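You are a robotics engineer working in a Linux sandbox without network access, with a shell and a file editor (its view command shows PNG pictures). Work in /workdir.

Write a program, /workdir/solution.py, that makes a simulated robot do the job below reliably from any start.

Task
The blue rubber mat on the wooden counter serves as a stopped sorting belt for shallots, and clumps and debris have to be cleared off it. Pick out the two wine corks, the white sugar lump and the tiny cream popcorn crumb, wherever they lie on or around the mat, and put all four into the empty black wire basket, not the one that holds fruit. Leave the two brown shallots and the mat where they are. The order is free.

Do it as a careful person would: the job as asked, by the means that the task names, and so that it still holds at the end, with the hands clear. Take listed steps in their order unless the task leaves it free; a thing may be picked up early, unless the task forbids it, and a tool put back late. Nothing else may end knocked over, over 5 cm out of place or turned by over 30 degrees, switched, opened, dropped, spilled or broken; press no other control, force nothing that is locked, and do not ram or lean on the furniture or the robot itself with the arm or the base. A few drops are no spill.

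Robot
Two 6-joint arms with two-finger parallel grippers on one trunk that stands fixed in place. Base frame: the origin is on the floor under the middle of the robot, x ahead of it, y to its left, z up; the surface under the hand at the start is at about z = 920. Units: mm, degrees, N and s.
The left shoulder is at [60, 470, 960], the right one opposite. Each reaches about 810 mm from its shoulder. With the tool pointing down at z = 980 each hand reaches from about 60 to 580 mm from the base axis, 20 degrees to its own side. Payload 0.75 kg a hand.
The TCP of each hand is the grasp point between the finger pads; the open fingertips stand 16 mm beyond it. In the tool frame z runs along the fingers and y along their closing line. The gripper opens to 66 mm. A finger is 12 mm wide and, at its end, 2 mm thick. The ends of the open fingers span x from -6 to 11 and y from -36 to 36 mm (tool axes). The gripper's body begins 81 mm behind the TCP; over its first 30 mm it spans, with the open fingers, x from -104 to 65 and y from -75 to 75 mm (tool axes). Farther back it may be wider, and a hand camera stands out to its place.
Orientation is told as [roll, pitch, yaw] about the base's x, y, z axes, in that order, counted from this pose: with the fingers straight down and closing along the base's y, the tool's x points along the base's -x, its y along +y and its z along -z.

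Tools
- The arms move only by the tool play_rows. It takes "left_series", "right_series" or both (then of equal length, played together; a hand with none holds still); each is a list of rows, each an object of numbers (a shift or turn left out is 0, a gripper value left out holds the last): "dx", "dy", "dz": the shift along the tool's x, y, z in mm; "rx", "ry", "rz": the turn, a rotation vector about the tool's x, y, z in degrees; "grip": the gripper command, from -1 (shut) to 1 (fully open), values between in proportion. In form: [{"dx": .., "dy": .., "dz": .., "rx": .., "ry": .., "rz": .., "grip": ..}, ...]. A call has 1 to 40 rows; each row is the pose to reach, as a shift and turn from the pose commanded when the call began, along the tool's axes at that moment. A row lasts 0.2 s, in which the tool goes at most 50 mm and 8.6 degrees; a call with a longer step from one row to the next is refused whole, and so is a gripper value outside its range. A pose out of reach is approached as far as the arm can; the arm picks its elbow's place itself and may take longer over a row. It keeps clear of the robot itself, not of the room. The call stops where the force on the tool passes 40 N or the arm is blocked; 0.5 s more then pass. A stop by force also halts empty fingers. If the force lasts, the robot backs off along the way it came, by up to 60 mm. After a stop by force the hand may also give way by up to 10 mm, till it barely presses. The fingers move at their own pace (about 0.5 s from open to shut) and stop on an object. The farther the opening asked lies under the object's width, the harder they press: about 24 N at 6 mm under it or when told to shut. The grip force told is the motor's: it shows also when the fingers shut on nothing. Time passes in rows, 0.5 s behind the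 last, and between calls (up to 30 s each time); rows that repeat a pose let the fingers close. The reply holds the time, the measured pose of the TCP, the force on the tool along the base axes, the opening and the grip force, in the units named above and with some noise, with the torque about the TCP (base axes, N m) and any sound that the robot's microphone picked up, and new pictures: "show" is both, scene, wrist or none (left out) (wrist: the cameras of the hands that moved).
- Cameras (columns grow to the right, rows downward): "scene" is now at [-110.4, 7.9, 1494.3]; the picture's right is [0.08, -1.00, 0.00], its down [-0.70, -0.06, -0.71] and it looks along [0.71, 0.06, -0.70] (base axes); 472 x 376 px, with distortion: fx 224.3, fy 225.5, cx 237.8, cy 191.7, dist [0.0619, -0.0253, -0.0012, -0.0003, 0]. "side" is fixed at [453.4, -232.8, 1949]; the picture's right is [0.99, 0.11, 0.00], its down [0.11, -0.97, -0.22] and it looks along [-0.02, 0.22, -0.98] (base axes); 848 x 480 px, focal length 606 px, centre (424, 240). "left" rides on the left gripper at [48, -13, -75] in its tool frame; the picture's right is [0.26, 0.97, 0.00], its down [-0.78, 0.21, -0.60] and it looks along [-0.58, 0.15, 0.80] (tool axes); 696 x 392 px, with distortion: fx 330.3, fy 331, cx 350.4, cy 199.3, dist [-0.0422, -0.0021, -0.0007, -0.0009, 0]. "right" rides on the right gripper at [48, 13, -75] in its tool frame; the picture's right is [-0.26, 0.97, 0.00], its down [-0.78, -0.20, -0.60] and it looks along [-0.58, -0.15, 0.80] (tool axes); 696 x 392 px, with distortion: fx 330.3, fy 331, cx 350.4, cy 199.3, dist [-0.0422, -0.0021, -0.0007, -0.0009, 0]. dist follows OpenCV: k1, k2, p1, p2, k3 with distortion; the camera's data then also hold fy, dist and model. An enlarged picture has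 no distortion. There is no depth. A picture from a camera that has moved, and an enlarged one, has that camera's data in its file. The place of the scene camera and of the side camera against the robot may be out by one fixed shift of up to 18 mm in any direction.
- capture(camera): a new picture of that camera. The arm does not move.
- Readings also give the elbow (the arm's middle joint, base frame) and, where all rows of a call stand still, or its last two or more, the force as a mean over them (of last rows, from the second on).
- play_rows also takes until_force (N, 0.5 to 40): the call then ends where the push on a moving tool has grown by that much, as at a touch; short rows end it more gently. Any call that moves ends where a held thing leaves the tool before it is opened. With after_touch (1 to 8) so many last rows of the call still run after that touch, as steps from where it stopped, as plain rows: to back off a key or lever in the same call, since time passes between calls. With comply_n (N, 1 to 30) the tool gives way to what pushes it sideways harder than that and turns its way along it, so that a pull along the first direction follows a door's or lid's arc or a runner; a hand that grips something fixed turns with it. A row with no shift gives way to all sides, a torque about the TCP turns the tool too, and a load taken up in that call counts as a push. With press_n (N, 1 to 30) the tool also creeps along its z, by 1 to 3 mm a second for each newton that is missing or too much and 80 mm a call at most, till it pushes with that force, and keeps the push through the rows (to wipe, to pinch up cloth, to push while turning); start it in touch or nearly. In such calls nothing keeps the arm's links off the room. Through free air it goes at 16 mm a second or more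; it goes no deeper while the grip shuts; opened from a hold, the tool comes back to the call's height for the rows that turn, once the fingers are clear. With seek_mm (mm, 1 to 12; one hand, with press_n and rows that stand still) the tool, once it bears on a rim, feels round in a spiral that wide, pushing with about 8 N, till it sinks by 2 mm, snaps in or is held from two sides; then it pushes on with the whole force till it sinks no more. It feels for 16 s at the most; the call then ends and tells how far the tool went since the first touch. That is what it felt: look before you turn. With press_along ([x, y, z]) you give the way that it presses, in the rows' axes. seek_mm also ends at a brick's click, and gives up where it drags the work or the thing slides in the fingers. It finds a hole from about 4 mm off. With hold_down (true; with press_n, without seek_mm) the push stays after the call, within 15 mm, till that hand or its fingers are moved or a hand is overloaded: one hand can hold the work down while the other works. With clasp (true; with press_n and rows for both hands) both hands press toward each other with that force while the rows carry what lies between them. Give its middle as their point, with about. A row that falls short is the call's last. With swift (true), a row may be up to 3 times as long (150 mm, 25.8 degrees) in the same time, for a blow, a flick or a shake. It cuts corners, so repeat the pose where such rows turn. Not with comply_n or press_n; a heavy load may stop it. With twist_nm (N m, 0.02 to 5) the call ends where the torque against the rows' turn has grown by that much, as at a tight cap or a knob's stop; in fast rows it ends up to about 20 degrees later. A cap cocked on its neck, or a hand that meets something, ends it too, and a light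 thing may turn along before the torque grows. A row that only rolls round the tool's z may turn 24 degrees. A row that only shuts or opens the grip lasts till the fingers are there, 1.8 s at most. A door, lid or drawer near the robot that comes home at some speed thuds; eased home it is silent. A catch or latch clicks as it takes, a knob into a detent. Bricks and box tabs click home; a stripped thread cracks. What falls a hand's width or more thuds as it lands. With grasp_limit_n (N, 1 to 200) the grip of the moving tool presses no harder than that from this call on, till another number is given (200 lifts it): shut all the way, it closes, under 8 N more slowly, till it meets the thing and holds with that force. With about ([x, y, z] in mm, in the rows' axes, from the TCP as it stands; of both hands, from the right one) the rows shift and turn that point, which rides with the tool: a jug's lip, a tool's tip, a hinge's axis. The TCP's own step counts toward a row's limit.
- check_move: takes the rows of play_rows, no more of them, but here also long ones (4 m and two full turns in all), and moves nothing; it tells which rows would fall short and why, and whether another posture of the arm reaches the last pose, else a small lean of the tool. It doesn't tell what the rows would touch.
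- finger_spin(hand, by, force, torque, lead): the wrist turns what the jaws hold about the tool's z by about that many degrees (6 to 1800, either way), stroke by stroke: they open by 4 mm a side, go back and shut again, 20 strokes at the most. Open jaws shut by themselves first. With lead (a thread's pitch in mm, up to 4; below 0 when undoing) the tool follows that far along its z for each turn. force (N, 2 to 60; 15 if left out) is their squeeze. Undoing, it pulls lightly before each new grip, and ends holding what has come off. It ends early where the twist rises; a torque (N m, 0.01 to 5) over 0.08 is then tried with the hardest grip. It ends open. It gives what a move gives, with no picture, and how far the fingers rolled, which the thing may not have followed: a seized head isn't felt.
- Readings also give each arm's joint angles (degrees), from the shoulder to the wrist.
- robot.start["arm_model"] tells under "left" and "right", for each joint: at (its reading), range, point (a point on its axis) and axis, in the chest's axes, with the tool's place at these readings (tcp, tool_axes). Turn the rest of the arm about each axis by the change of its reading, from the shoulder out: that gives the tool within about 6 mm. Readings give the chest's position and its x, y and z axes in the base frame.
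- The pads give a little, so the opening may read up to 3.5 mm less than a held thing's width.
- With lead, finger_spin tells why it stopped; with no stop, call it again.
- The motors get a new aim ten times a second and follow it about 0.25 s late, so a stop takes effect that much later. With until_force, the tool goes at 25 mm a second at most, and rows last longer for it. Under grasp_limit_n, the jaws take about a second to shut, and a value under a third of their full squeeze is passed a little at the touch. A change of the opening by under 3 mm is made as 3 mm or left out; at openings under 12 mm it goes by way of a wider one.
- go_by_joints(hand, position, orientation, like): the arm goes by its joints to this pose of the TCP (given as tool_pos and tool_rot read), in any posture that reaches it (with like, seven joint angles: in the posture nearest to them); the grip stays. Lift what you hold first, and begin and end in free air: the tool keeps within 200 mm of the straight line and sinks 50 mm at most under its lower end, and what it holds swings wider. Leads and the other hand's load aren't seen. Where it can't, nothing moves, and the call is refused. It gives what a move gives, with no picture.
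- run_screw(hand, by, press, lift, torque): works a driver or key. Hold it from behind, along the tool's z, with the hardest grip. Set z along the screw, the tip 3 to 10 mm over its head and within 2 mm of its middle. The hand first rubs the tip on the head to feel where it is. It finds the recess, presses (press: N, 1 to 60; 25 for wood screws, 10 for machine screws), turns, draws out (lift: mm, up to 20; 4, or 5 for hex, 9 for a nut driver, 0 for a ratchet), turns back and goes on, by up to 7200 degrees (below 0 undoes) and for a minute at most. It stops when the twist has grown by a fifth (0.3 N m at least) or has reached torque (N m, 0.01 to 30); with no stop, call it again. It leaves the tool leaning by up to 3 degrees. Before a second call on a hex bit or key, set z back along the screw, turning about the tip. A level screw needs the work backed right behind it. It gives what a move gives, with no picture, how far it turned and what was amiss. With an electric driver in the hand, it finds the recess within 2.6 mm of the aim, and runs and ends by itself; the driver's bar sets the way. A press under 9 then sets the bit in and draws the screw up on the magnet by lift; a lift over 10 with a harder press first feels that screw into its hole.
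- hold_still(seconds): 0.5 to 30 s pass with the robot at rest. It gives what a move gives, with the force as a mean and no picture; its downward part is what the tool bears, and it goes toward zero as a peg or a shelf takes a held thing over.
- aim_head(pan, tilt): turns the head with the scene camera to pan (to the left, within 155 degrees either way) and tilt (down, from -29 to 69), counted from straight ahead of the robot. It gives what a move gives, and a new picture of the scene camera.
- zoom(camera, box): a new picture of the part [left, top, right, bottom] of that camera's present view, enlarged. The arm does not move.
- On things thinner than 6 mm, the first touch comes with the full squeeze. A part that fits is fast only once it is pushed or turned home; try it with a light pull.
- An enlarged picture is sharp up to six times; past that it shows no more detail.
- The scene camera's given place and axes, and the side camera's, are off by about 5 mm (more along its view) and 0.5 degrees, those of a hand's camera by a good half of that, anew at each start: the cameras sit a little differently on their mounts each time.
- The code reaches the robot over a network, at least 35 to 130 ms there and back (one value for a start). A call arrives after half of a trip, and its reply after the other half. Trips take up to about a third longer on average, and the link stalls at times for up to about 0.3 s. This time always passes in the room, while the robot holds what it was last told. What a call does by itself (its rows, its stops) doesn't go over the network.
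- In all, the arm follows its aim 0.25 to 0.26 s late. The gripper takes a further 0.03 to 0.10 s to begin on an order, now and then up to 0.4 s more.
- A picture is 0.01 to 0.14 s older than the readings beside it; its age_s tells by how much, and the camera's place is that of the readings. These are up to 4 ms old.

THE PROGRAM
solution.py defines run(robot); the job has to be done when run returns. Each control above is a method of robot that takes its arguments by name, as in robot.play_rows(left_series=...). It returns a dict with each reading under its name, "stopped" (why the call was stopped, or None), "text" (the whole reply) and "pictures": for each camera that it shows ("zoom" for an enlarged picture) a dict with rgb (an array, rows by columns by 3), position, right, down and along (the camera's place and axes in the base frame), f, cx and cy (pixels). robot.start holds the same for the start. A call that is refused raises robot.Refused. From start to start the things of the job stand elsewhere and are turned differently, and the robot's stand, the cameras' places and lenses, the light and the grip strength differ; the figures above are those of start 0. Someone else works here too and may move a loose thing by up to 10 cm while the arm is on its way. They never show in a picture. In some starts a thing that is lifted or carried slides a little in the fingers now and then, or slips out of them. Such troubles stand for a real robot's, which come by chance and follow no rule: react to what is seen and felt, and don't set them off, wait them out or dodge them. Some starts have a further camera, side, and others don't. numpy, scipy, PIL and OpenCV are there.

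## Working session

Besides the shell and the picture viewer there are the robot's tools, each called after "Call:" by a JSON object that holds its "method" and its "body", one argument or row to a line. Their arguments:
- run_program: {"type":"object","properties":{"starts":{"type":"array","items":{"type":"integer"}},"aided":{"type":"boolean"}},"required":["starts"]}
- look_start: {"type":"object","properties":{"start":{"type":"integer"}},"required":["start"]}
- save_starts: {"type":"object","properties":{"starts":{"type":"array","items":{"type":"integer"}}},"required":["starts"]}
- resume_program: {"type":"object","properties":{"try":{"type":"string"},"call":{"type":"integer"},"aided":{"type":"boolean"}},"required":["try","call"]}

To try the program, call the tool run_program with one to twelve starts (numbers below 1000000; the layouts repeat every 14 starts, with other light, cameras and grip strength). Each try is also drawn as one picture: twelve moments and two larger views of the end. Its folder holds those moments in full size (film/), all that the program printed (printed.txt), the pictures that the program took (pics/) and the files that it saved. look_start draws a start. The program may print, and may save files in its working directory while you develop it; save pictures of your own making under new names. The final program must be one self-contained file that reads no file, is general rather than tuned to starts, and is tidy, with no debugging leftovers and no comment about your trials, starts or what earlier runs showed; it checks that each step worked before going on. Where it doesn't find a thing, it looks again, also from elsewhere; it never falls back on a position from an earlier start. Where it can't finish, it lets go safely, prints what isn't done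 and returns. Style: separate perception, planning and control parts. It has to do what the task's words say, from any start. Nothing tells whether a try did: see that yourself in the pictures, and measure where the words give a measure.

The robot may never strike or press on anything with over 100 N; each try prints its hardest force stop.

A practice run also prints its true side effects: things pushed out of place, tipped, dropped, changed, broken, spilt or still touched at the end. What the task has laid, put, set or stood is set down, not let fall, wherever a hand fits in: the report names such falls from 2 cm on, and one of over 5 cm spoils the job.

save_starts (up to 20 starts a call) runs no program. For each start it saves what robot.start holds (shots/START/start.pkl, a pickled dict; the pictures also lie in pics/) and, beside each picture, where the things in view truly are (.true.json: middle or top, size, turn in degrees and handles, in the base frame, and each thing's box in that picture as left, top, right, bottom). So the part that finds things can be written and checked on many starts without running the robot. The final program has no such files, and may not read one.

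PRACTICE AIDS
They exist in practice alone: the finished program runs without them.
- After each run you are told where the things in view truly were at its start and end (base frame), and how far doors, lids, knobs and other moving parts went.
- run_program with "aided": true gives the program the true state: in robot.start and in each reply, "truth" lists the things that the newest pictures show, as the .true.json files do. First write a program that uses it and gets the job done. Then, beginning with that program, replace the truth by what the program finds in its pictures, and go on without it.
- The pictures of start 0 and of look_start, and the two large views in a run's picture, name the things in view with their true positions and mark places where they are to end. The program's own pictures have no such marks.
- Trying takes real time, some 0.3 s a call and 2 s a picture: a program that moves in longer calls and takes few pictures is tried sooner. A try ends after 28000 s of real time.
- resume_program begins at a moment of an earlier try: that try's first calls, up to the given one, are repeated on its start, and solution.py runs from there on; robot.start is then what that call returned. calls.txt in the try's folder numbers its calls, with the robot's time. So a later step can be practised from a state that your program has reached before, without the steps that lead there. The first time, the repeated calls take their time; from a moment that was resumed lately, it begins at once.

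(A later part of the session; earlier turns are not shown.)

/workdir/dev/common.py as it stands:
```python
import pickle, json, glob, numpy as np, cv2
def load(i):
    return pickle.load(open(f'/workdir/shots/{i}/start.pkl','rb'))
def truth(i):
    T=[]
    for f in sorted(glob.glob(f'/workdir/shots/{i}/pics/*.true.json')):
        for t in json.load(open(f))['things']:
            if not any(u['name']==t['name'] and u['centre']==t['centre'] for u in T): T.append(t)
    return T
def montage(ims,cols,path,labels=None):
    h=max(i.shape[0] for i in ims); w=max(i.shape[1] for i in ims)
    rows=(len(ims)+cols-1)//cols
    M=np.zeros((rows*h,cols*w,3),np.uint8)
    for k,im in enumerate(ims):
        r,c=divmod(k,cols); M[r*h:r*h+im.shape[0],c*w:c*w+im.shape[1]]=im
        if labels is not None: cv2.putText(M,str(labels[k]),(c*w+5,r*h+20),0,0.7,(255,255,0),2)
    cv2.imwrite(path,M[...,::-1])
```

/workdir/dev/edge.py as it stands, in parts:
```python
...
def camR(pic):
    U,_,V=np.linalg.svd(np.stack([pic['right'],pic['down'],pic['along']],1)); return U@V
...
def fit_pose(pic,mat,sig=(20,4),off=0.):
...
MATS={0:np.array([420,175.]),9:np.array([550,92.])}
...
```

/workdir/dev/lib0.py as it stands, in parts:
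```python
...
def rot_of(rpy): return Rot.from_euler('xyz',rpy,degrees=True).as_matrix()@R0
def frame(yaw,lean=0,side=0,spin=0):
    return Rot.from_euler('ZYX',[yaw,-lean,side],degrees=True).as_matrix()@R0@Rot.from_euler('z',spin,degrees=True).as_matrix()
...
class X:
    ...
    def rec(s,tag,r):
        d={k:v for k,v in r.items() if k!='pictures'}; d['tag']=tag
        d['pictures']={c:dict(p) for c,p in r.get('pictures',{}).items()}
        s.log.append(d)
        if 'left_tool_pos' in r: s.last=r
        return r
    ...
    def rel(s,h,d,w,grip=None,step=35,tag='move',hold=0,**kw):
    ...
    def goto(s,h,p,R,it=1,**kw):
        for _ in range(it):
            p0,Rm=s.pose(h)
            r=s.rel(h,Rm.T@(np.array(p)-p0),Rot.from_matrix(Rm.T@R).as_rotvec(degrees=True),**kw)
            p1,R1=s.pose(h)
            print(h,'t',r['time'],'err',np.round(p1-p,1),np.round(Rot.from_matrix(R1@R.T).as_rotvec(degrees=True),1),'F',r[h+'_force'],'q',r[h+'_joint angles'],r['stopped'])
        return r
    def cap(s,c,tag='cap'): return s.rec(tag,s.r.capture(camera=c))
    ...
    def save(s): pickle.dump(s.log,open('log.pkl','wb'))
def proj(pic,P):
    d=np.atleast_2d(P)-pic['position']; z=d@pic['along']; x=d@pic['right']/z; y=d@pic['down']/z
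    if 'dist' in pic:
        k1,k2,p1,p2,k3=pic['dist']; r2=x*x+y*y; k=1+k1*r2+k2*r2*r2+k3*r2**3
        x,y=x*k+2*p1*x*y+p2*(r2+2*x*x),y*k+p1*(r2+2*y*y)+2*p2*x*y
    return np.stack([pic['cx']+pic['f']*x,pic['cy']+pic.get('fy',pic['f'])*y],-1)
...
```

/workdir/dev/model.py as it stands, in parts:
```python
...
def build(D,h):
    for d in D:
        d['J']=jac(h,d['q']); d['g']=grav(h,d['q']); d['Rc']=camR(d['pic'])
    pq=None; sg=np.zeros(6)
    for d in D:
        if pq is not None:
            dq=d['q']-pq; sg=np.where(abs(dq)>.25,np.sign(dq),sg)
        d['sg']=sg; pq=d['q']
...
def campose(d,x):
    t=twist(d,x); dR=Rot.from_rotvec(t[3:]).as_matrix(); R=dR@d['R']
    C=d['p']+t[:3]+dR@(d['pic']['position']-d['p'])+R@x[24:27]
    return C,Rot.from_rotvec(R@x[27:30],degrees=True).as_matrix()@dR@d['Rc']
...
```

View /workdir/view/a.png

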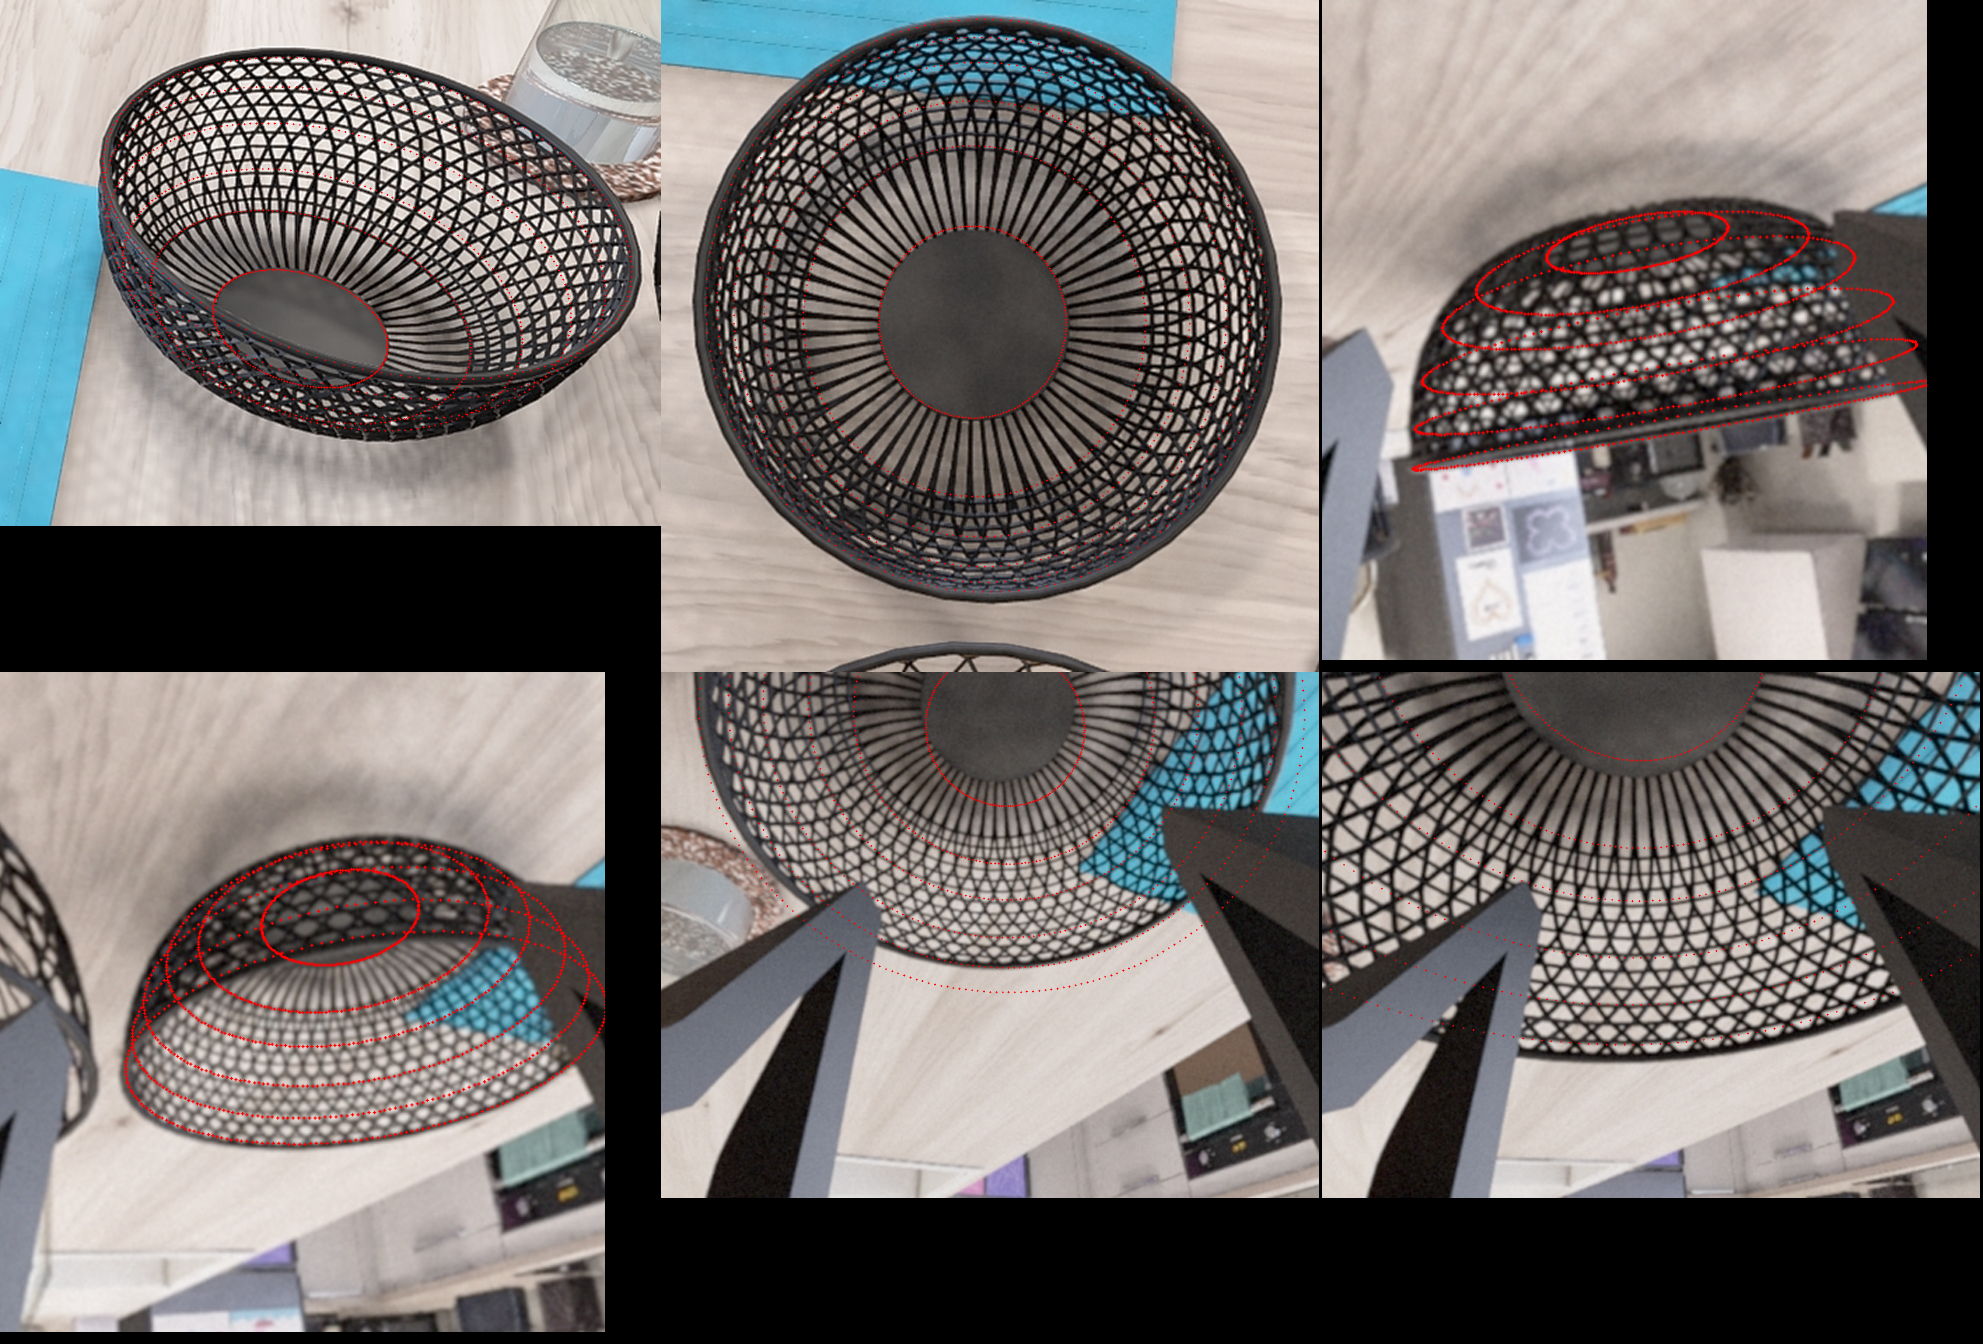

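```bash
cd /workdir/dev; export OMP_NUM_THREADS=1 OPENBLAS_NUM_THREADS=1; python3 -c "
from edge import *
np.set_printoptions(precision=2,suppress=True)
for d in pickle.load(open('../runs/003_start0/log.pkl','rb')):
    if 'left_tool_pos' in d: last=d
    if d['tag']=='basket':
        pic=d['pictures']['right']; R=rot_of(last['right_tool_rot']); print('left_tool_pos' in d, pic['age_s'],R.T@(pic['position']-last['right_tool_pos']), R.T@pic['along'])
for i in (0,5,9):
    s=load(i)
    for h in ('left','right'):
        pic=s['pictures'][h]; R=rot_of(s[h+'_tool_rot']); print(h,R.T@(pic['position']-s[h+'_tool_pos']),(R.T@camR(pic)).T.ravel().round(4).tolist(),pic['f'],pic['cx'],pic['cy'],pic['dist'])
"
cat > fing.py <<'E'
from edge import *
np.set_printoptions(precision=2,suppress=True,linewidth=200)
def samples():
    S=[]
    for i in range(20):
        s=load(i)
        for h in ('left','right'): S.append(((i,h),s['pictures'][h],np.array(s[h+'_tool_pos']),rot_of(s[h+'_tool_rot']),66.))
    for d in pickle.load(open('../runs/002_start0/log.pkl','rb')):
        if 'left_tool_pos' in d: last=d
        if d['tag']=='grip' and 'left' in d['pictures'] and last['left_gripper_width']>5:
            S.append(((0,'left'),d['pictures']['left'],np.array(last['left_tool_pos']),rot_of(last['left_tool_rot']),last['left_gripper_width']))
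    return S
S=samples()
def outline(G,w):
    out=[]
    for s in (-1,1):
        P=G.copy(); P[:,1]=s*(w/2+P[:,1])
        for a,b,n in ((0,1,14),(1,2,5),(2,3,12)):
            t=np.linspace(.15,.88,n)[:,None]; out.append(np.c_[P[a]+(P[b]-P[a])*t,np.tile(P[b]-P[a],(n,1))*s])
    return np.vstack(out)
def px(sm,O,m):
    _,pic,p,R,w=sm; q=dict(pic); dR=Rot.from_rotvec(R@m[3:],degrees=True).as_matrix()
    q['position']=pic['position']+R@m[:3]
    for k in('right','down','along'): q[k]=dR@pic[k]
    u=proj(q,p+O[:,:3]@R.T); t=proj(q,p+(O[:,:3]+.01*O[:,3:])@R.T)-u; t/=np.linalg.norm(t,axis=1)[:,None]
    return u,np.c_[t[:,1],-t[:,0]]
G=np.array([[16,13.5,-14],[9,1.5,16],[-2,0,16],[-12.5,2,-14.]])
M={}
lum={id(s):cv2.GaussianBlur(np.log(s[1]['rgb'].max(2).astype(np.float32)+25),(0,0),1) for s in S}
def at(L,u): return ndi.map_coordinates(L,[u[...,1],u[...,0]],order=1,mode='nearest')
for s in S:
    if s[0] in M: continue
    O=outline(G,s[4]); best=(-9,)
    u0,n=px(s,O,np.zeros(6)); Jm=np.stack([px(s,O,np.eye(6)[k])[0]-u0 for k in range(3)])
    g=np.stack(np.meshgrid(*[np.arange(-9,9.1,1)]*3),-1).reshape(-1,3); U=u0+np.tensordot(g,Jm,1)
    sc=np.clip(at(lum[id(s)],U-3*n)-at(lum[id(s)],U+3*n),-.8,.8).mean(1); k=sc.argmax(); M[s[0]]=np.r_[g[k],0,0,0]
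keys=list(M)
for it,rng in enumerate((6,4,3)):
    obs=[]
    for s in S:
        u,n=px(s,outline(G,s[4]),M[s[0]]); t=np.arange(-rng-2,rng+2.01,.25); I=cv2.GaussianBlur(s[1]['rgb'].max(2).astype(np.float32),(0,0),1)
        pr=at(I,u[:,None]+t[:,None]*n[:,None]); g=pr[:,:-8]-pr[:,8:]; k=g.argmax(1); ok=(g.max(1)>20)&(k>0)&(k<g.shape[1]-1)
        obs.append((u+t[k+4][:,None]*n,ok))
    def unpack(x):
        Gn=G.copy(); Gn[:,:2]+=x[:8].reshape(4,2); Gn[1:3,2]+=x[8:10]; return Gn,{k:x[10+6*i:16+6*i] for i,k in enumerate(keys)}
    def res(x):
        Gn,Mn=unpack(x); r=[]
        for s,(o,ok) in zip(S,obs):
            u,n=px(s,outline(Gn,s[4]),Mn[s[0]]); r.append(((u-o)*n).sum(1)[ok])
        return np.r_[np.concatenate(r),(x[10:].reshape(-1,6)/[3,3,3,.3,.3,.3]).ravel()*.5,x[:10]*.02]
    so=least_squares(res,np.r_[np.zeros(10),np.concatenate([M[k] for k in keys])],loss='soft_l1',f_scale=.6,max_nfev=6); G,M=unpack(so.x)
    print(G,np.median(abs(so.fun)))
A=np.array(list(M.values())); print(A.mean(0),A.std(0)); print(M[0,'left'],M[0,'right'],M[9,'left'],M[9,'right'])
out=[]
for s in S[:4]+S[-5:]:
    im=cv2.resize((255*(s[1]['rgb']/255.)**.6).astype(np.uint8),None,fx=2,fy=2)
    for u in px(s,outline(G,s[4]),M[s[0]])[0]: cv2.circle(im,tuple(np.round(u*2+.5).astype(int).tolist()),2,(255,0,0),-1)
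    out.append(im[150:560,320:1060])
montage(out[:2]+out[4:8],3,'../view/a.png')
E
time python3 fing.py
```

```text
False 0.039 [ 46.49  13.1  -75.01] [-0.58 -0.15  0.8 ]
False 0.042 [ 46.84  13.19 -75.43] [-0.58 -0.15  0.8 ]
False 0.02 [ 47.37  13.04 -74.97] [-0.58 -0.15  0.8 ]
False 0.043 [ 47.78  12.94 -74.51] [-0.58 -0.15  0.8 ]
left [ 48.   -12.99 -74.34] [0.2579, 0.9662, -0.0009, -0.7757, 0.2065, -0.5963, -0.576, 0.1545, 0.8027] 330.3 350.4 199.3 [-0.04 -0.   -0.   -0.    0.  ]
right [ 47.94  13.47 -75.73] [-0.2539, 0.9672, 0.0, -0.7768, -0.2039, -0.5958, -0.5763, -0.1513, 0.8031] 330.3 350.4 199.3 [-0.04 -0.   -0.   -0.    0.  ]
left [ 48.02 -12.55 -74.28] [0.2559, 0.9667, -0.0005, -0.776, 0.2051, -0.5965, -0.5765, 0.153, 0.8026] 330.3 350.4 199.3 [-0.04 -0.   -0.   -0.    0.  ]
right [ 48.76  13.   -75.28] [-0.2556, 0.9668, -0.0006, -0.7761, -0.2056, -0.5962, -0.5765, -0.1519, 0.8029] 330.3 350.4 199.3 [-0.04 -0.   -0.   -0.    0.  ]
left [ 47.73 -12.71 -74.26] [0.2549, 0.967, -0.0011, -0.7751, 0.2036, -0.5982, -0.5782, 0.1533, 0.8014] 330.3 350.4 199.3 [-0.04 -0.   -0.   -0.    0.  ]
right [ 48.5   13.43 -75.52] [-0.2576, 0.9662, -0.0013, -0.775, -0.2075, -0.597, -0.5771, -0.1528, 0.8023] 330.3 350.4 199.3 [-0.04 -0.   -0.   -0.    0.  ]
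[[ 15.37  13.58 -14.  ]
 [  9.05  -0.18  16.87]
 [ -1.2   -0.55  16.66]
 [-12.23   2.48 -14.  ]] 0.5051562592788339
[[ 15.28  13.89 -14.  ]
 [  8.62   0.08  18.46]
 [ -1.33  -0.32  17.65]
 [-12.32   2.6  -14.  ]] 0.22150836678387653
[[ 15.25  13.99 -14.  ]
 [  8.56   0.08  18.68]
 [ -1.38  -0.3   17.79]
 [-12.38   2.63 -14.  ]] 0.2152888831879035
[-0.31  0.38  1.98 -0.02 -0.04 -0.01] [2.23 1.48 2.68 0.25 0.19 0.24]
[-0.52  1.4   8.24 -0.17 -0.13 -0.52] [-0.49 -1.66  1.63  0.01 -0.27  0.09] [-4.02  1.21  5.42  0.15 -0.25 -0.37] [-0.58 -3.28  2.23 -0.05  0.14  0.1 ]
real	0m55.327s
user	0m55.021s
sys	0m0.264s
```

View /workdir/view/a.png

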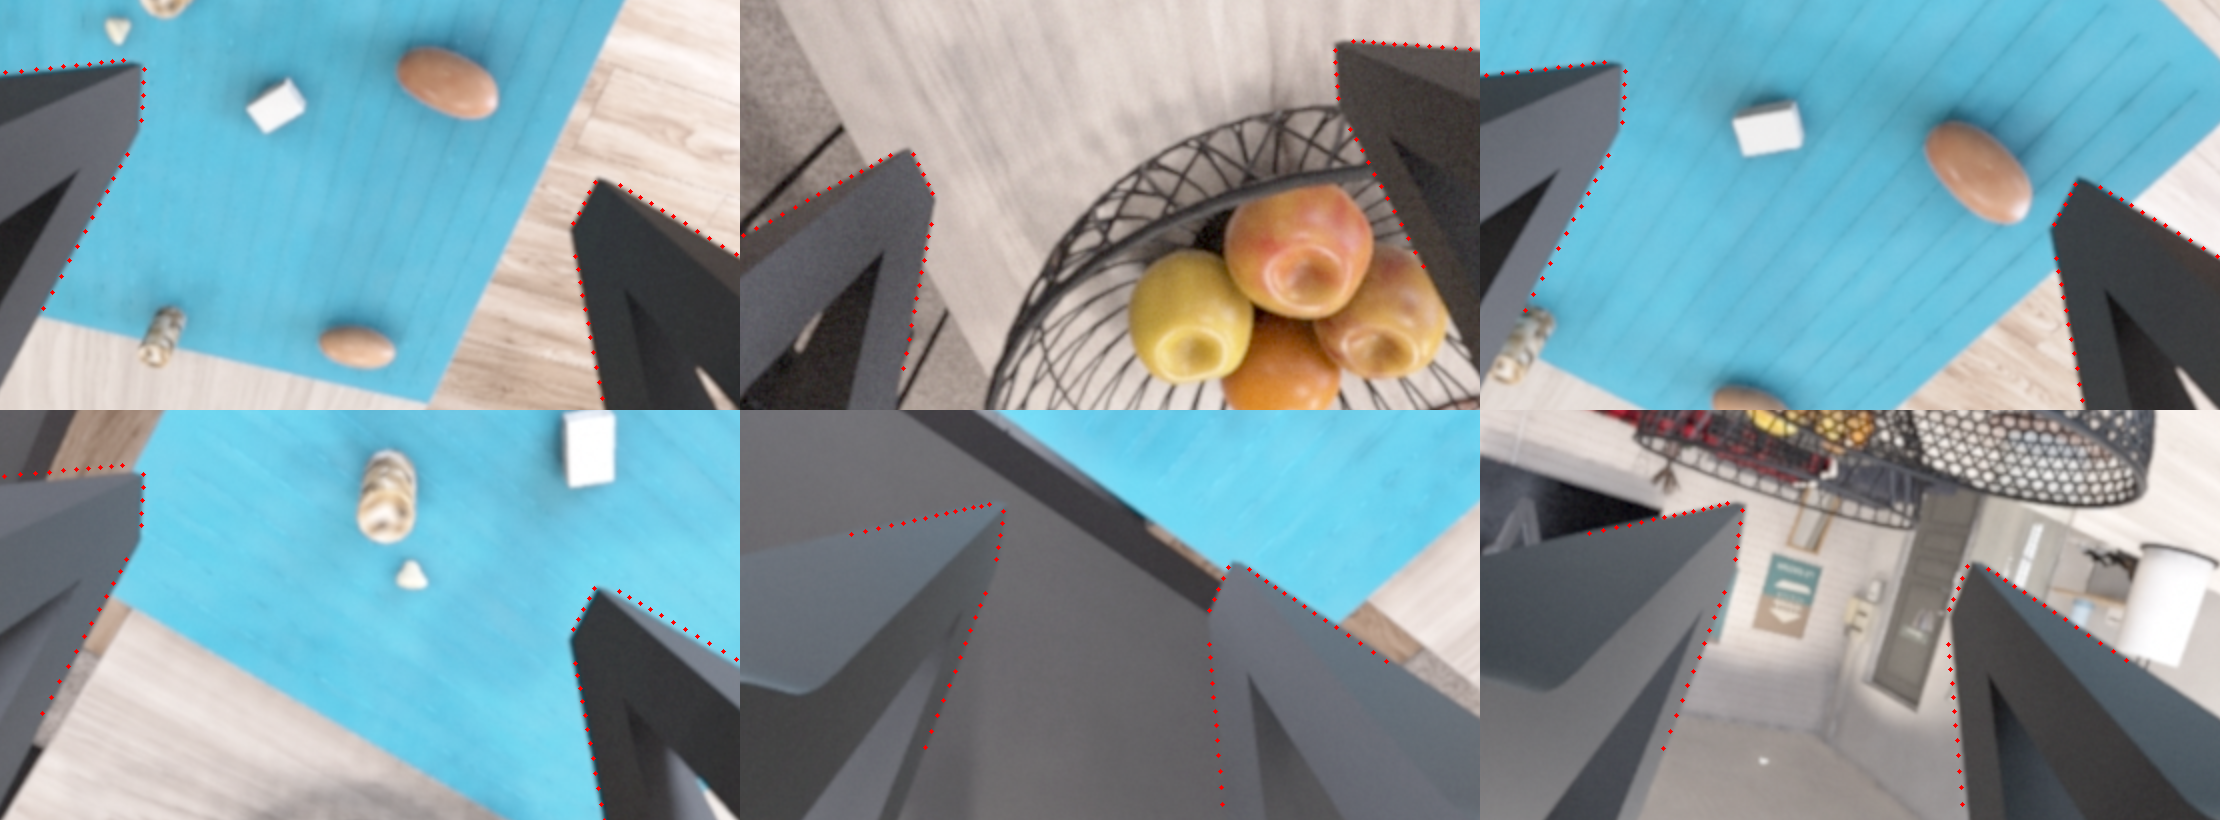

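```bash
cd /workdir/dev; export OMP_NUM_THREADS=1 OPENBLAS_NUM_THREADS=1; cat > chk.py <<'E'
from edge import *
np.set_printoptions(precision=2,suppress=True,linewidth=200)
pics=pickle.load(open('bowlpics.pkl','rb'))[4:]
raw=[d['pictures']['right'] for d in pickle.load(open('../runs/003_start0/log.pkl','rb')) if d['tag']=='basket'][2:]
t=np.linspace(-180,180,90); o=np.ones(90)*180; a=np.linspace(0,6.28,100)
P=np.vstack([np.c_[420+t,175+s*o,923+0*t] for s in(-1,1)]+[np.c_[420+s*o,175+t,923+0*t] for s in(-1,1)]+[[[385,190,929]]]+[np.c_[508+r*np.cos(a),-125+r*np.sin(a),z+0*a] for r,z in((50,923),(133,1024))])
out=[]
for pic,r in zip(pics,raw):
    print(pic['position']-r['position'],Rot.from_matrix(camR(pic)@camR(r).T).as_rotvec(degrees=True))
    im=cv2.resize(pic['rgb'],None,fx=1.5,fy=1.5)
    for p,c in((pic,(255,0,0)),(r,(0,255,0))):
        for u in proj(p,P[(P-p['position'])@p['along']>60]):
            if abs(u).max()<900: cv2.circle(im,tuple(np.round(u*1.5).astype(int).tolist()),1,c,-1)
    out.append(im)
montage(out,2,'../view/a.png')
for s in (0,9):
  A=pickle.load(open(f'cal{s}.pkl','rb'))
  for h in('left','right'):
    X=np.array([np.r_[d['R'].T@(d['pic']['position']-d['p']),(d['R'].T@camR(d['pic'])).T.ravel()] for d in A if d['h']==h]); print(h,np.median(X,0).round(4).tolist(),X.std(0)[:3])
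E
python3 chk.py
```

```text
[0.95 4.56 1.2 ] [ 0.22 -2.57  0.56]
[1.56 4.4  2.04] [-0.08 -2.79  1.07]
left [47.9854, -12.947, -74.4162, 0.2574, 0.9663, -0.0009, -0.776, 0.2061, -0.596, -0.5757, 0.1541, 0.8029] [0.17 0.2  0.16]
right [47.3822, 12.9708, -75.3043, -0.2548, 0.967, -0.0014, -0.7756, -0.2052, -0.5969, -0.5775, -0.151, 0.8023] [0.24 0.38 0.25]
left [48.0928, -12.7313, -74.3877, 0.2554, 0.9668, -0.0007, -0.7754, 0.2043, -0.5974, -0.5775, 0.1529, 0.802] [0.17 0.22 0.19]
right [47.7992, 13.4059, -75.3991, -0.2567, 0.9665, 0.0002, -0.7748, -0.2055, -0.5979, -0.5779, -0.1536, 0.8016] [0.24 0.18 0.22]
```

View /workdir/view/a.png

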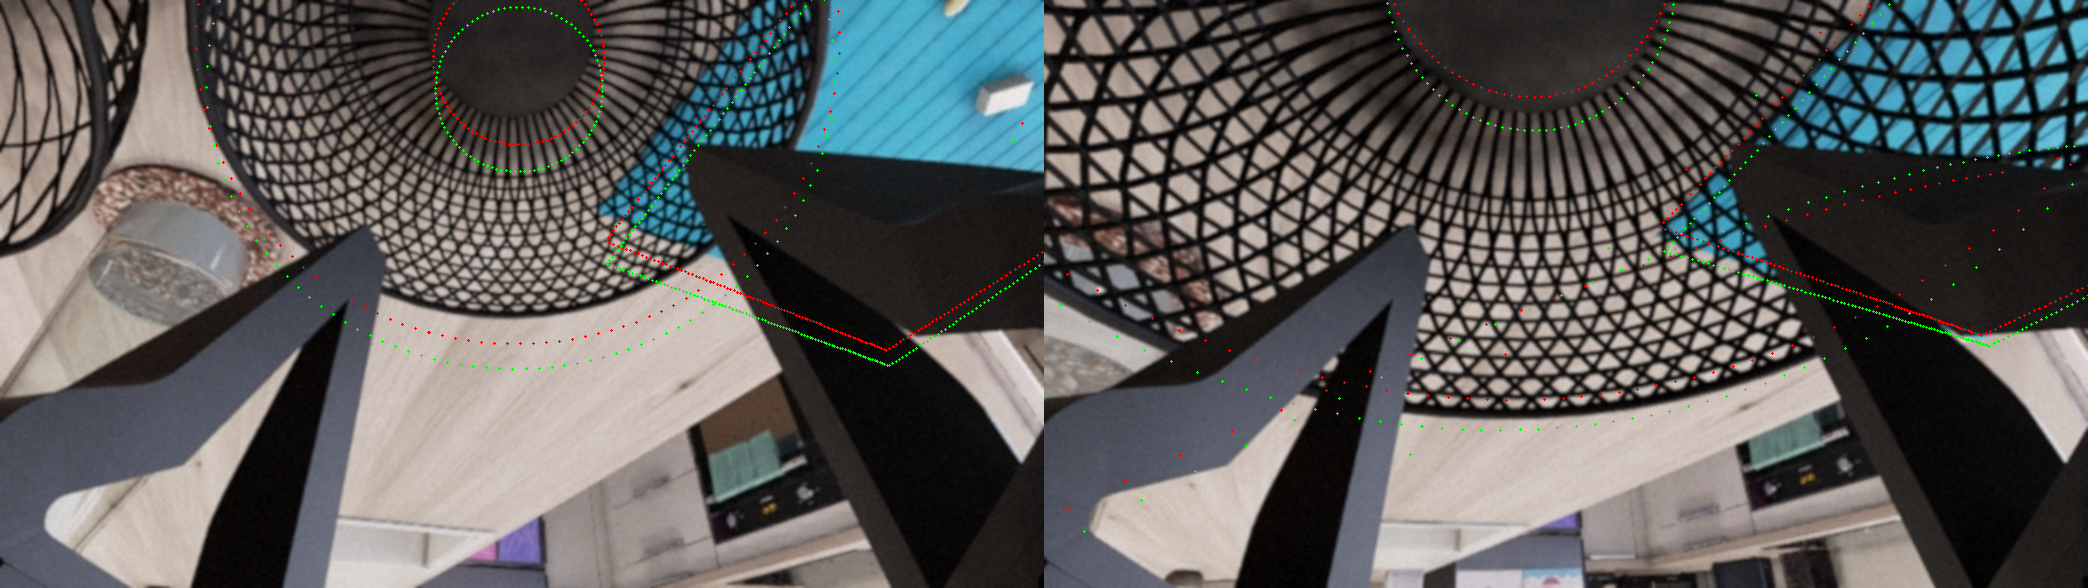

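```bash
cd /workdir && cat dev/lib0.py > solution.py && cat >> solution.py <<'E'
def run(robot):
    x=X(robot)
    x.goto('left',np.array([250,470,1160.]),frame(0))
    def series():
        x.cap('right','cal')
        for s in (0.5,0.5,2):
            x.rec('hold',robot.hold_still(seconds=s)); x.cap('right','cal')
    x.goto('right',np.array([260,-380,1130.]),frame(40,20))
    x.goto('right',np.array([270,-320,1150.]),frame(40,30))
    x.goto('right',np.array([450,-160,1150.]),frame(40,10)); series()
    x.goto('right',np.array([500,-130,1060.]),frame(40,20)); series()
    x.goto('right',np.array([300,-200,1150.]),frame(60,30))
    x.goto('right',np.array([260,-10,1150.]),frame(67,10)); series()
    x.goto('right',np.array([290,40,1060.]),frame(67,20)); series()
    x.goto('right',np.array([260,0,1060.]),frame(67,0)); series()
    x.goto('right',np.array([240,-30,1060.]),frame(67,-8)); series()
    x.goto('right',np.array([260,0,1060.]),frame(67,4)); series()
    x.goto('right',np.array([290,40,1010.]),frame(67,20)); series()
    r=x.rec('j',robot.go_by_joints(hand='right',position=[300,-100,1120],orientation=[0,-20,50])); print(r['text'])
    r=x.rel('right',np.zeros(3),np.zeros(3),show='wrist'); print(r['text'])
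    x.save()
E
```

```text
(no output)
```

Call:
{"method": "run_program", "body": {
  "starts": [0],
  "aided": true
}}

```text
start 0: the program ran to its end; ended at 59 s after 70 calls; force stops 0; side effects: none; picture: runs/005_start0/film.png
truly, at the start (base frame, mm): wine cork middle [330.0, 129.0, 944.0], turned -112.0 degrees; mesh basket middle [508.0, -125.0, 973.0], turned 87.0 degrees; wine cork middle [569.0, 147.0, 944.0], turned -166.0 degrees; popcorn crumb middle [367.0, 99.0, 928.0], turned 31.0 degrees; sugar lump middle [385.0, 190.0, 929.0], turned 48.0 degrees; apple middle [481.0, -426.0, 956.0], turned -95.0 degrees; shallot middle [341.0, 277.0, 937.0], turned -90.0 degrees; fruit basket middle [530.0, -435.0, 988.0], turned -90.0 degrees; apple middle [522.0, -491.0, 957.0], turned -87.0 degrees; apple middle [539.0, -384.0, 959.0], turned -72.0 degrees; drying mat middle [420.0, 175.0, 921.0], turned -90.0 degrees; orange middle [584.0, -443.0, 961.0], turned -91.0 degrees; shallot middle [544.0, 281.0, 936.0], turned -90.0 degrees
truly, at the end (base frame, mm): wine cork middle [330.0, 129.0, 944.0], turned -112.0 degrees; mesh basket middle [508.0, -125.0, 973.0], turned 87.0 degrees; wine cork middle [569.0, 147.0, 944.0], turned -166.0 degrees; popcorn crumb middle [367.0, 99.0, 928.0], turned 31.0 degrees; sugar lump middle [385.0, 190.0, 929.0], turned 48.0 degrees; shallot middle [341.0, 277.0, 937.0], turned -90.0 degrees; drying mat middle [420.0, 175.0, 921.0], turned -90.0 degrees; apple middle [539.0, -384.0, 959.0], turned -72.0 degrees; shallot middle [544.0, 281.0, 936.0], turned -90.0 degrees; apple middle [481.0, -426.0, 956.0], turned -95.0 degrees; fruit basket middle [530.0, -435.0, 988.0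], turned -90.0 degrees
2.0] None
right t 13.4 err [-2.7 -1.3 -1.4] [-0.6  0.8 -0.2] F [3.7, 3.0, 2.1] q [37.5, 27.8, 0.0, 52.7, 0.7, 80.7, -2.3] None
right t 20.2 err [4.9 0.8 1. ] [ 0.2 -0.6 -0.6] F [9.9, 7.6, 6.5] q [43.8, -16.5, 0.0, 95.2, 7.9, 71.9, -16.4] None
right t 22.1 err [-7.2 -3.6  9.1] [ 0.7 -0.8  0.3] F [-6.6, -16.2, -11.1] q [67.3, 34.0, 0.0, 19.3, -0.5, 115.8, -0.4] None
right t 28.3 err [ -1.    2.5 -15. ] [-1.5  0.6  0.1] F [8.5, 22.8, 7.5] q [65.8, 30.0, 0.0, 51.4, 0.4, 80.2, -1.3] None
right t 34.2 err [ 2.  -4.2 13.8] [ 1.8 -0.9 -0. ] F [-10.5, -25.2, -13.2] q [66.6, 34.1, 0.0, 36.6, -0.1, 107.2, -0.4] None
right t 40.1 err [ 1.5  3.2 -3.2] [-0.2 -0.1 -0.1] F [5.5, 11.9, 6.4] q [67.7, 34.3, 0.0, 40.2, 0.0, 113.7, 0.8] None
right t 45.9 err [ -2.4   2.3 -11.3] [-1.4  0.7  0. ] F [11.3, 28.4, 9.7] q [67.3, 32.4, 0.0, 44.7, 0.1, 100.5, 0.2] None
right t 51.8 err [-1.4  0.8 -0.6] [-0.4  0.3  0.2] F [9.8, 24.1, 4.3] q [65.7, 27.9, 0.0, 62.0, 0.7, 70.6, -1.7] None
time: 57.8
left_tool_pos: [249.1, 471.4, 1158.6]
left_tool_rot: [-0.6, 0.1, 0.3]
left_force: [1.6, -1.1, 0.6]
left_torque: [0.01, 0.01, 0.04]
left_gripper_width: 66.0
left_grasp_force: 0.0
left_joint angles: [-1.0, -28.5, 0.0, 97.7, 0.6, 111.0, -0.5]
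left_elbow: [-31.0, 468.0, 1251.9]
right_tool_pos: [301.6, -92.7, 1103.9]
right_tool_rot: [-0.3, -18.2, 50.4]
right_force: [8.7, 15.2, 5.7]
right_torque: [0.37, -0.11, 0.03]
right_gripper_width: 66.0
right_grasp_force: 0.1
right_joint angles: [58.6, 5.7, 0.0, 76.4, -2.9, 79.9, 8.2]
right_elbow: [106.0, -394.0, 1253.0]
chest position: [0.1, 0.0, 960.0]
chest axes: [[1.0, 0.0, 0.0], [0.0, 1.0, 0.0], [0.0, 0.0, 1.0]]
head pan, tilt: [4.6, 44.7]
time: 58.5
left_tool_pos: [249.1, 471.4, 1158.6]
left_tool_rot: [-0.6, 0.1, 0.3]
left_force: [1.5, 0.6, 0.2]
left_mean force: [1.64, 0.1, 0.54]
left_torque: [-0.02, 0.0, 0.02]
left_gripper_width: 66.0
left_grasp_force: 0.0
left_joint angles: [-1.0, -28.5, 0.0, 97.7, 0.6, 111.0, -0.5]
left_elbow: [-31.0, 468.0, 1251.9]
right_tool_pos: [301.4, -93.7, 1103.5]
right_tool_rot: [-0.3, -18.1, 50.4]
right_force: [8.7, 15.7, 5.0]
right_mean force: [9.21, 16.0, 6.09]
right_torque: [0.32, -0.09, 0.1]
right_gripper_width: 66.0
right_grasp_force: 0.0
right_joint angles: [58.6, 5.6, 0.0, 76.6, -2.9, 79.9, 8.3]
right_elbow: [106.0, -394.0, 1253.0]
right joints allow a turn about the tool's z of: [160.0, -180.0]
chest position: [0.1, 0.0, 960.0]
chest axes: [[1.0, 0.0, 0.0], [0.0, 1.0, 0.0], [0.0, 0.0, 1.0]]
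head pan, tilt: [4.6, 44.7]
```

```bash
cd /workdir/dev; export OMP_NUM_THREADS=1 OPENBLAS_NUM_THREADS=1; cat > chk2.py <<'E'
from model import *
def fixed(pic,C,R):
    p=dict(pic); p['position']=C; p['right'],p['down'],p['along']=R.T; return p
x=np.zeros(45); x[:6]=[0.7,0.17,-0.42,-1.33,-1.73,-0.37]; x[24:30]=[0.35,-0.01,-2.14,0.25,-0.16,-0.34]
prev=None
for d in pickle.load(open('../runs/005_start0/log.pkl','rb')):
    if 'left_tool_pos' in d: last=d
    if d['tag']=='cal':
        pic=d['pictures']['right']; e=dict(q=q6(last,'right'),p=np.array(last['right_tool_pos']),R=rot_of(last['right_tool_rot']),pic=pic); build([e],'right')
        p2=fixed(pic,*campose(e,x)); f=fit_pose(p2,MATS[0],(5,2))
        dif=0 if prev is None else np.abs(prev.astype(float)-pic['rgb']).mean(); prev=pic['rgb']
        print(last['time'],e['q'],e['p'],'dev',e['R'].T@f['x'][:3],e['R'].T@f['x'][3:],f['n'],'%.2f'%f['rms'],'%.1f'%dif)
E
python3 chk2.py
```

```text
7.3 [ 38.3  34.6  18.7   0.2 116.1  -2. ] [ 449.3 -161.5 1155.9] dev [ 0.18 -1.86  0.12] [3.11 0.38 4.91] [2 0 0 2] 1.34 0.0
8.4 [ 38.4  35.8  17.6   0.2 116.3  -2. ] [ 452.1 -159.1 1150.5] dev [0.71 0.53 0.43] [-1.15  0.6   1.29] [6 0 0 0] 0.78 29.5
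9.5 [ 38.4  35.8  17.7   0.2 116.3  -2. ] [ 452.1 -159.  1150.3] dev [ 0.99 -0.2   0.64] [-0.08  0.89  0.86] [12  0  0  1] 0.77 4.7
12.0 [ 38.4  35.8  17.8   0.1 116.3  -2. ] [ 451.9 -158.9 1150.1] dev [0.64 0.23 0.4 ] [-0.54  0.59  0.71] [10  0  0  1] 0.83 9.0
13.4 [37.5 27.8 52.7  0.7 80.7 -2.3] [ 497.3 -131.3 1058.6] dev [0. 0. 0.] [0. 0. 0.] [0 0 0 0] nan 41.8
14.5 [37.5 27.7 53.   0.7 80.  -2.3] [ 498.2 -130.5 1057.4] dev [0. 0. 0.] [0. 0. 0.] [0 0 0 0] nan 44.9
15.6 [37.5 27.7 53.   0.7 79.9 -2.3] [ 498.3 -130.5 1057.6] dev [0.24 0.16 0.13] [-0.1   0.24 -0.1 ] [1 0 0 0] 0.00 8.3
18.2 [37.5 27.7 53.   0.7 79.9 -2.3] [ 498.5 -130.5 1057.9] dev [0. 0. 0.] [0. 0. 0.] [0 0 0 0] nan 10.4
22.1 [ 67.3  34.   19.3  -0.5 115.8  -0.4] [ 252.8  -13.6 1159.1] dev [ 1.61  5.1  -4.65] [-0.06 -0.73  0.04] [12 42 26 27] 0.18 57.2
23.2 [ 67.4  36.1  15.4  -0.5 118.   -0.4] [ 252.4  -12.5 1158. ] dev [ 0.81  5.66 -1.61] [-0.    0.07  0.06] [11 42 27 29] 0.18 14.3
24.3 [ 67.4  36.2  15.5  -0.5 118.   -0.4] [ 252.6  -12.2 1156.4] dev [ 0.79  5.38 -1.66] [-0.03  0.09  0.05] [10 42 28 30] 0.15 9.4
26.9 [ 67.4  36.2  15.6  -0.5 118.   -0.4] [ 252.6  -12.1 1155.9] dev [ 0.82  5.57 -1.77] [-0.    0.1   0.05] [10 43 28 30] 0.14 3.7
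28.3 [65.8 30.  51.4  0.4 80.2 -1.3] [ 289.    42.5 1045. ] dev [ 2.12  6.06 -1.21] [0.13 0.02 0.16] [24 33 20 35] 0.13 31.5
29.3 [65.8 30.  51.7  0.5 79.7 -1.3] [ 289.3   43.2 1043.8] dev [ 1.98  6.09 -0.67] [ 0.08 -0.02  0.18] [24 33 21 36] 0.14 5.3
30.4 [65.8 30.  51.8  0.5 79.7 -1.3] [ 289.4   43.  1043.9] dev [ 1.85  5.97 -0.85] [0.07 0.   0.19] [24 33 21 36] 0.15 6.5
33.0 [65.7 29.9 51.8  0.5 79.7 -1.3] [ 289.5   42.8 1044.2] dev [ 2.13  6.06 -0.62] [ 0.09 -0.06  0.17] [24 31 20 36] 0.13 13.4
34.2 [ 66.6  34.1  36.6  -0.1 107.2  -0.4] [ 262.    -4.2 1073.8] dev [ 1.57  5.92 -0.13] [0.04 0.03 0.08] [13 41 51 56] 0.20 42.9
35.3 [ 66.6  34.4  36.   -0.1 107.9  -0.4] [ 261.5   -4.6 1074.2] dev [ 1.58  5.9  -0.58] [0.02 0.12 0.1 ] [13 42 53 55] 0.20 6.0
36.4 [ 66.6  34.5  36.   -0.1 107.9  -0.4] [ 261.5   -4.3 1074.2] dev [ 1.6   5.92 -0.39] [0.04 0.11 0.1 ] [13 40 54 56] 0.19 3.9
39.0 [ 66.7  34.5  35.9  -0.1 107.9  -0.4] [ 261.4   -4.1 1074.3] dev [ 1.4   5.86 -0.83] [0.03 0.17 0.11] [12 41 55 55] 0.18 9.2
40.1 [ 67.7  34.3  40.2   0.  113.7   0.8] [ 241.5  -26.8 1056.8] dev [ 1.02  5.93 -1.08] [-0.09  0.41  0.13] [ 3  8 63 25] 0.12 30.0
41.2 [ 67.8  34.3  40.8   0.  113.7   0.8] [ 240.8  -27.9 1054.4] dev [ 0.74  5.43 -1.66] [-0.17  0.49  0.15] [ 3  4 64 25] 0.12 8.4
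42.3 [ 67.8  34.2  40.9   0.  113.7   0.8] [ 240.6  -27.9 1054.3] dev [ 0.69  5.32 -2.06] [-0.2   0.54  0.14] [ 3  3 63 26] 0.12 4.2
44.8 [ 67.8  34.2  40.9   0.  113.6   0.8] [ 240.4  -28.  1054.1] dev [ 0.85  5.4  -1.57] [-0.17  0.47  0.15] [ 3  3 63 25] 0.11 9.4
45.9 [ 67.3  32.4  44.7   0.1 100.5   0.2] [ 257.6    2.3 1048.7] dev [1.86 6.29 0.07] [0.08 0.09 0.11] [11 40 70 61] 0.17 29.4
46.9 [ 67.2  32.2  45.    0.1 100.    0.1] [ 258.4    2.4 1048.9] dev [2.01 6.15 0.34] [ 0.08 -0.01  0.15] [11 39 69 61] 0.15 5.3
48.0 [ 67.2  32.2  45.1   0.1 100.    0.1] [ 258.4    2.3 1049.1] dev [1.99 6.14 0.55] [ 0.09 -0.03  0.15] [11 40 69 60] 0.14 2.9
50.6 [ 67.1  32.1  45.2   0.1 100.    0.1] [ 258.5    2.  1049.4] dev [1.93 6.17 0.23] [0.08 0.   0.15] [11 39 69 61] 0.16 9.2
51.8 [65.7 27.9 62.   0.7 70.6 -1.7] [ 288.6   40.8 1009.4] dev [3.18 6.27 0.14] [ 0.24 -0.1   0.11] [19 32 20 41] 0.12 41.4
52.9 [65.6 27.8 62.2  0.7 70.3 -1.8] [ 289.1   41.  1009.3] dev [3.09 6.34 0.53] [ 0.24 -0.18  0.1 ] [20 31 20 41] 0.13 6.8
54.0 [65.6 27.8 62.2  0.7 70.3 -1.8] [ 289.3   40.9 1009.4] dev [2.97 6.4  0.41] [ 0.23 -0.16  0.1 ] [20 31 20 41] 0.15 7.8
56.6 [65.6 27.7 62.3  0.7 70.2 -1.8] [ 289.4   40.6 1009.8] dev [3.06 6.38 0.48] [ 0.24 -0.18  0.1 ] [19 30 20 41] 0.14 3.1
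numpy/_core/_methods.py:222: RuntimeWarning: Degrees of freedom <= 0 for slice
  ret = _var(a, axis=axis, dtype=dtype, out=out, ddof=ddof,
numpy/_core/_methods.py:180: RuntimeWarning: invalid value encountered in divide
  arrmean = um.true_divide(arrmean, div, out=arrmean,
numpy/_core/_methods.py:214: RuntimeWarning: invalid value encountered in scalar divide
  ret = ret.dtype.type(ret / rcount)
```

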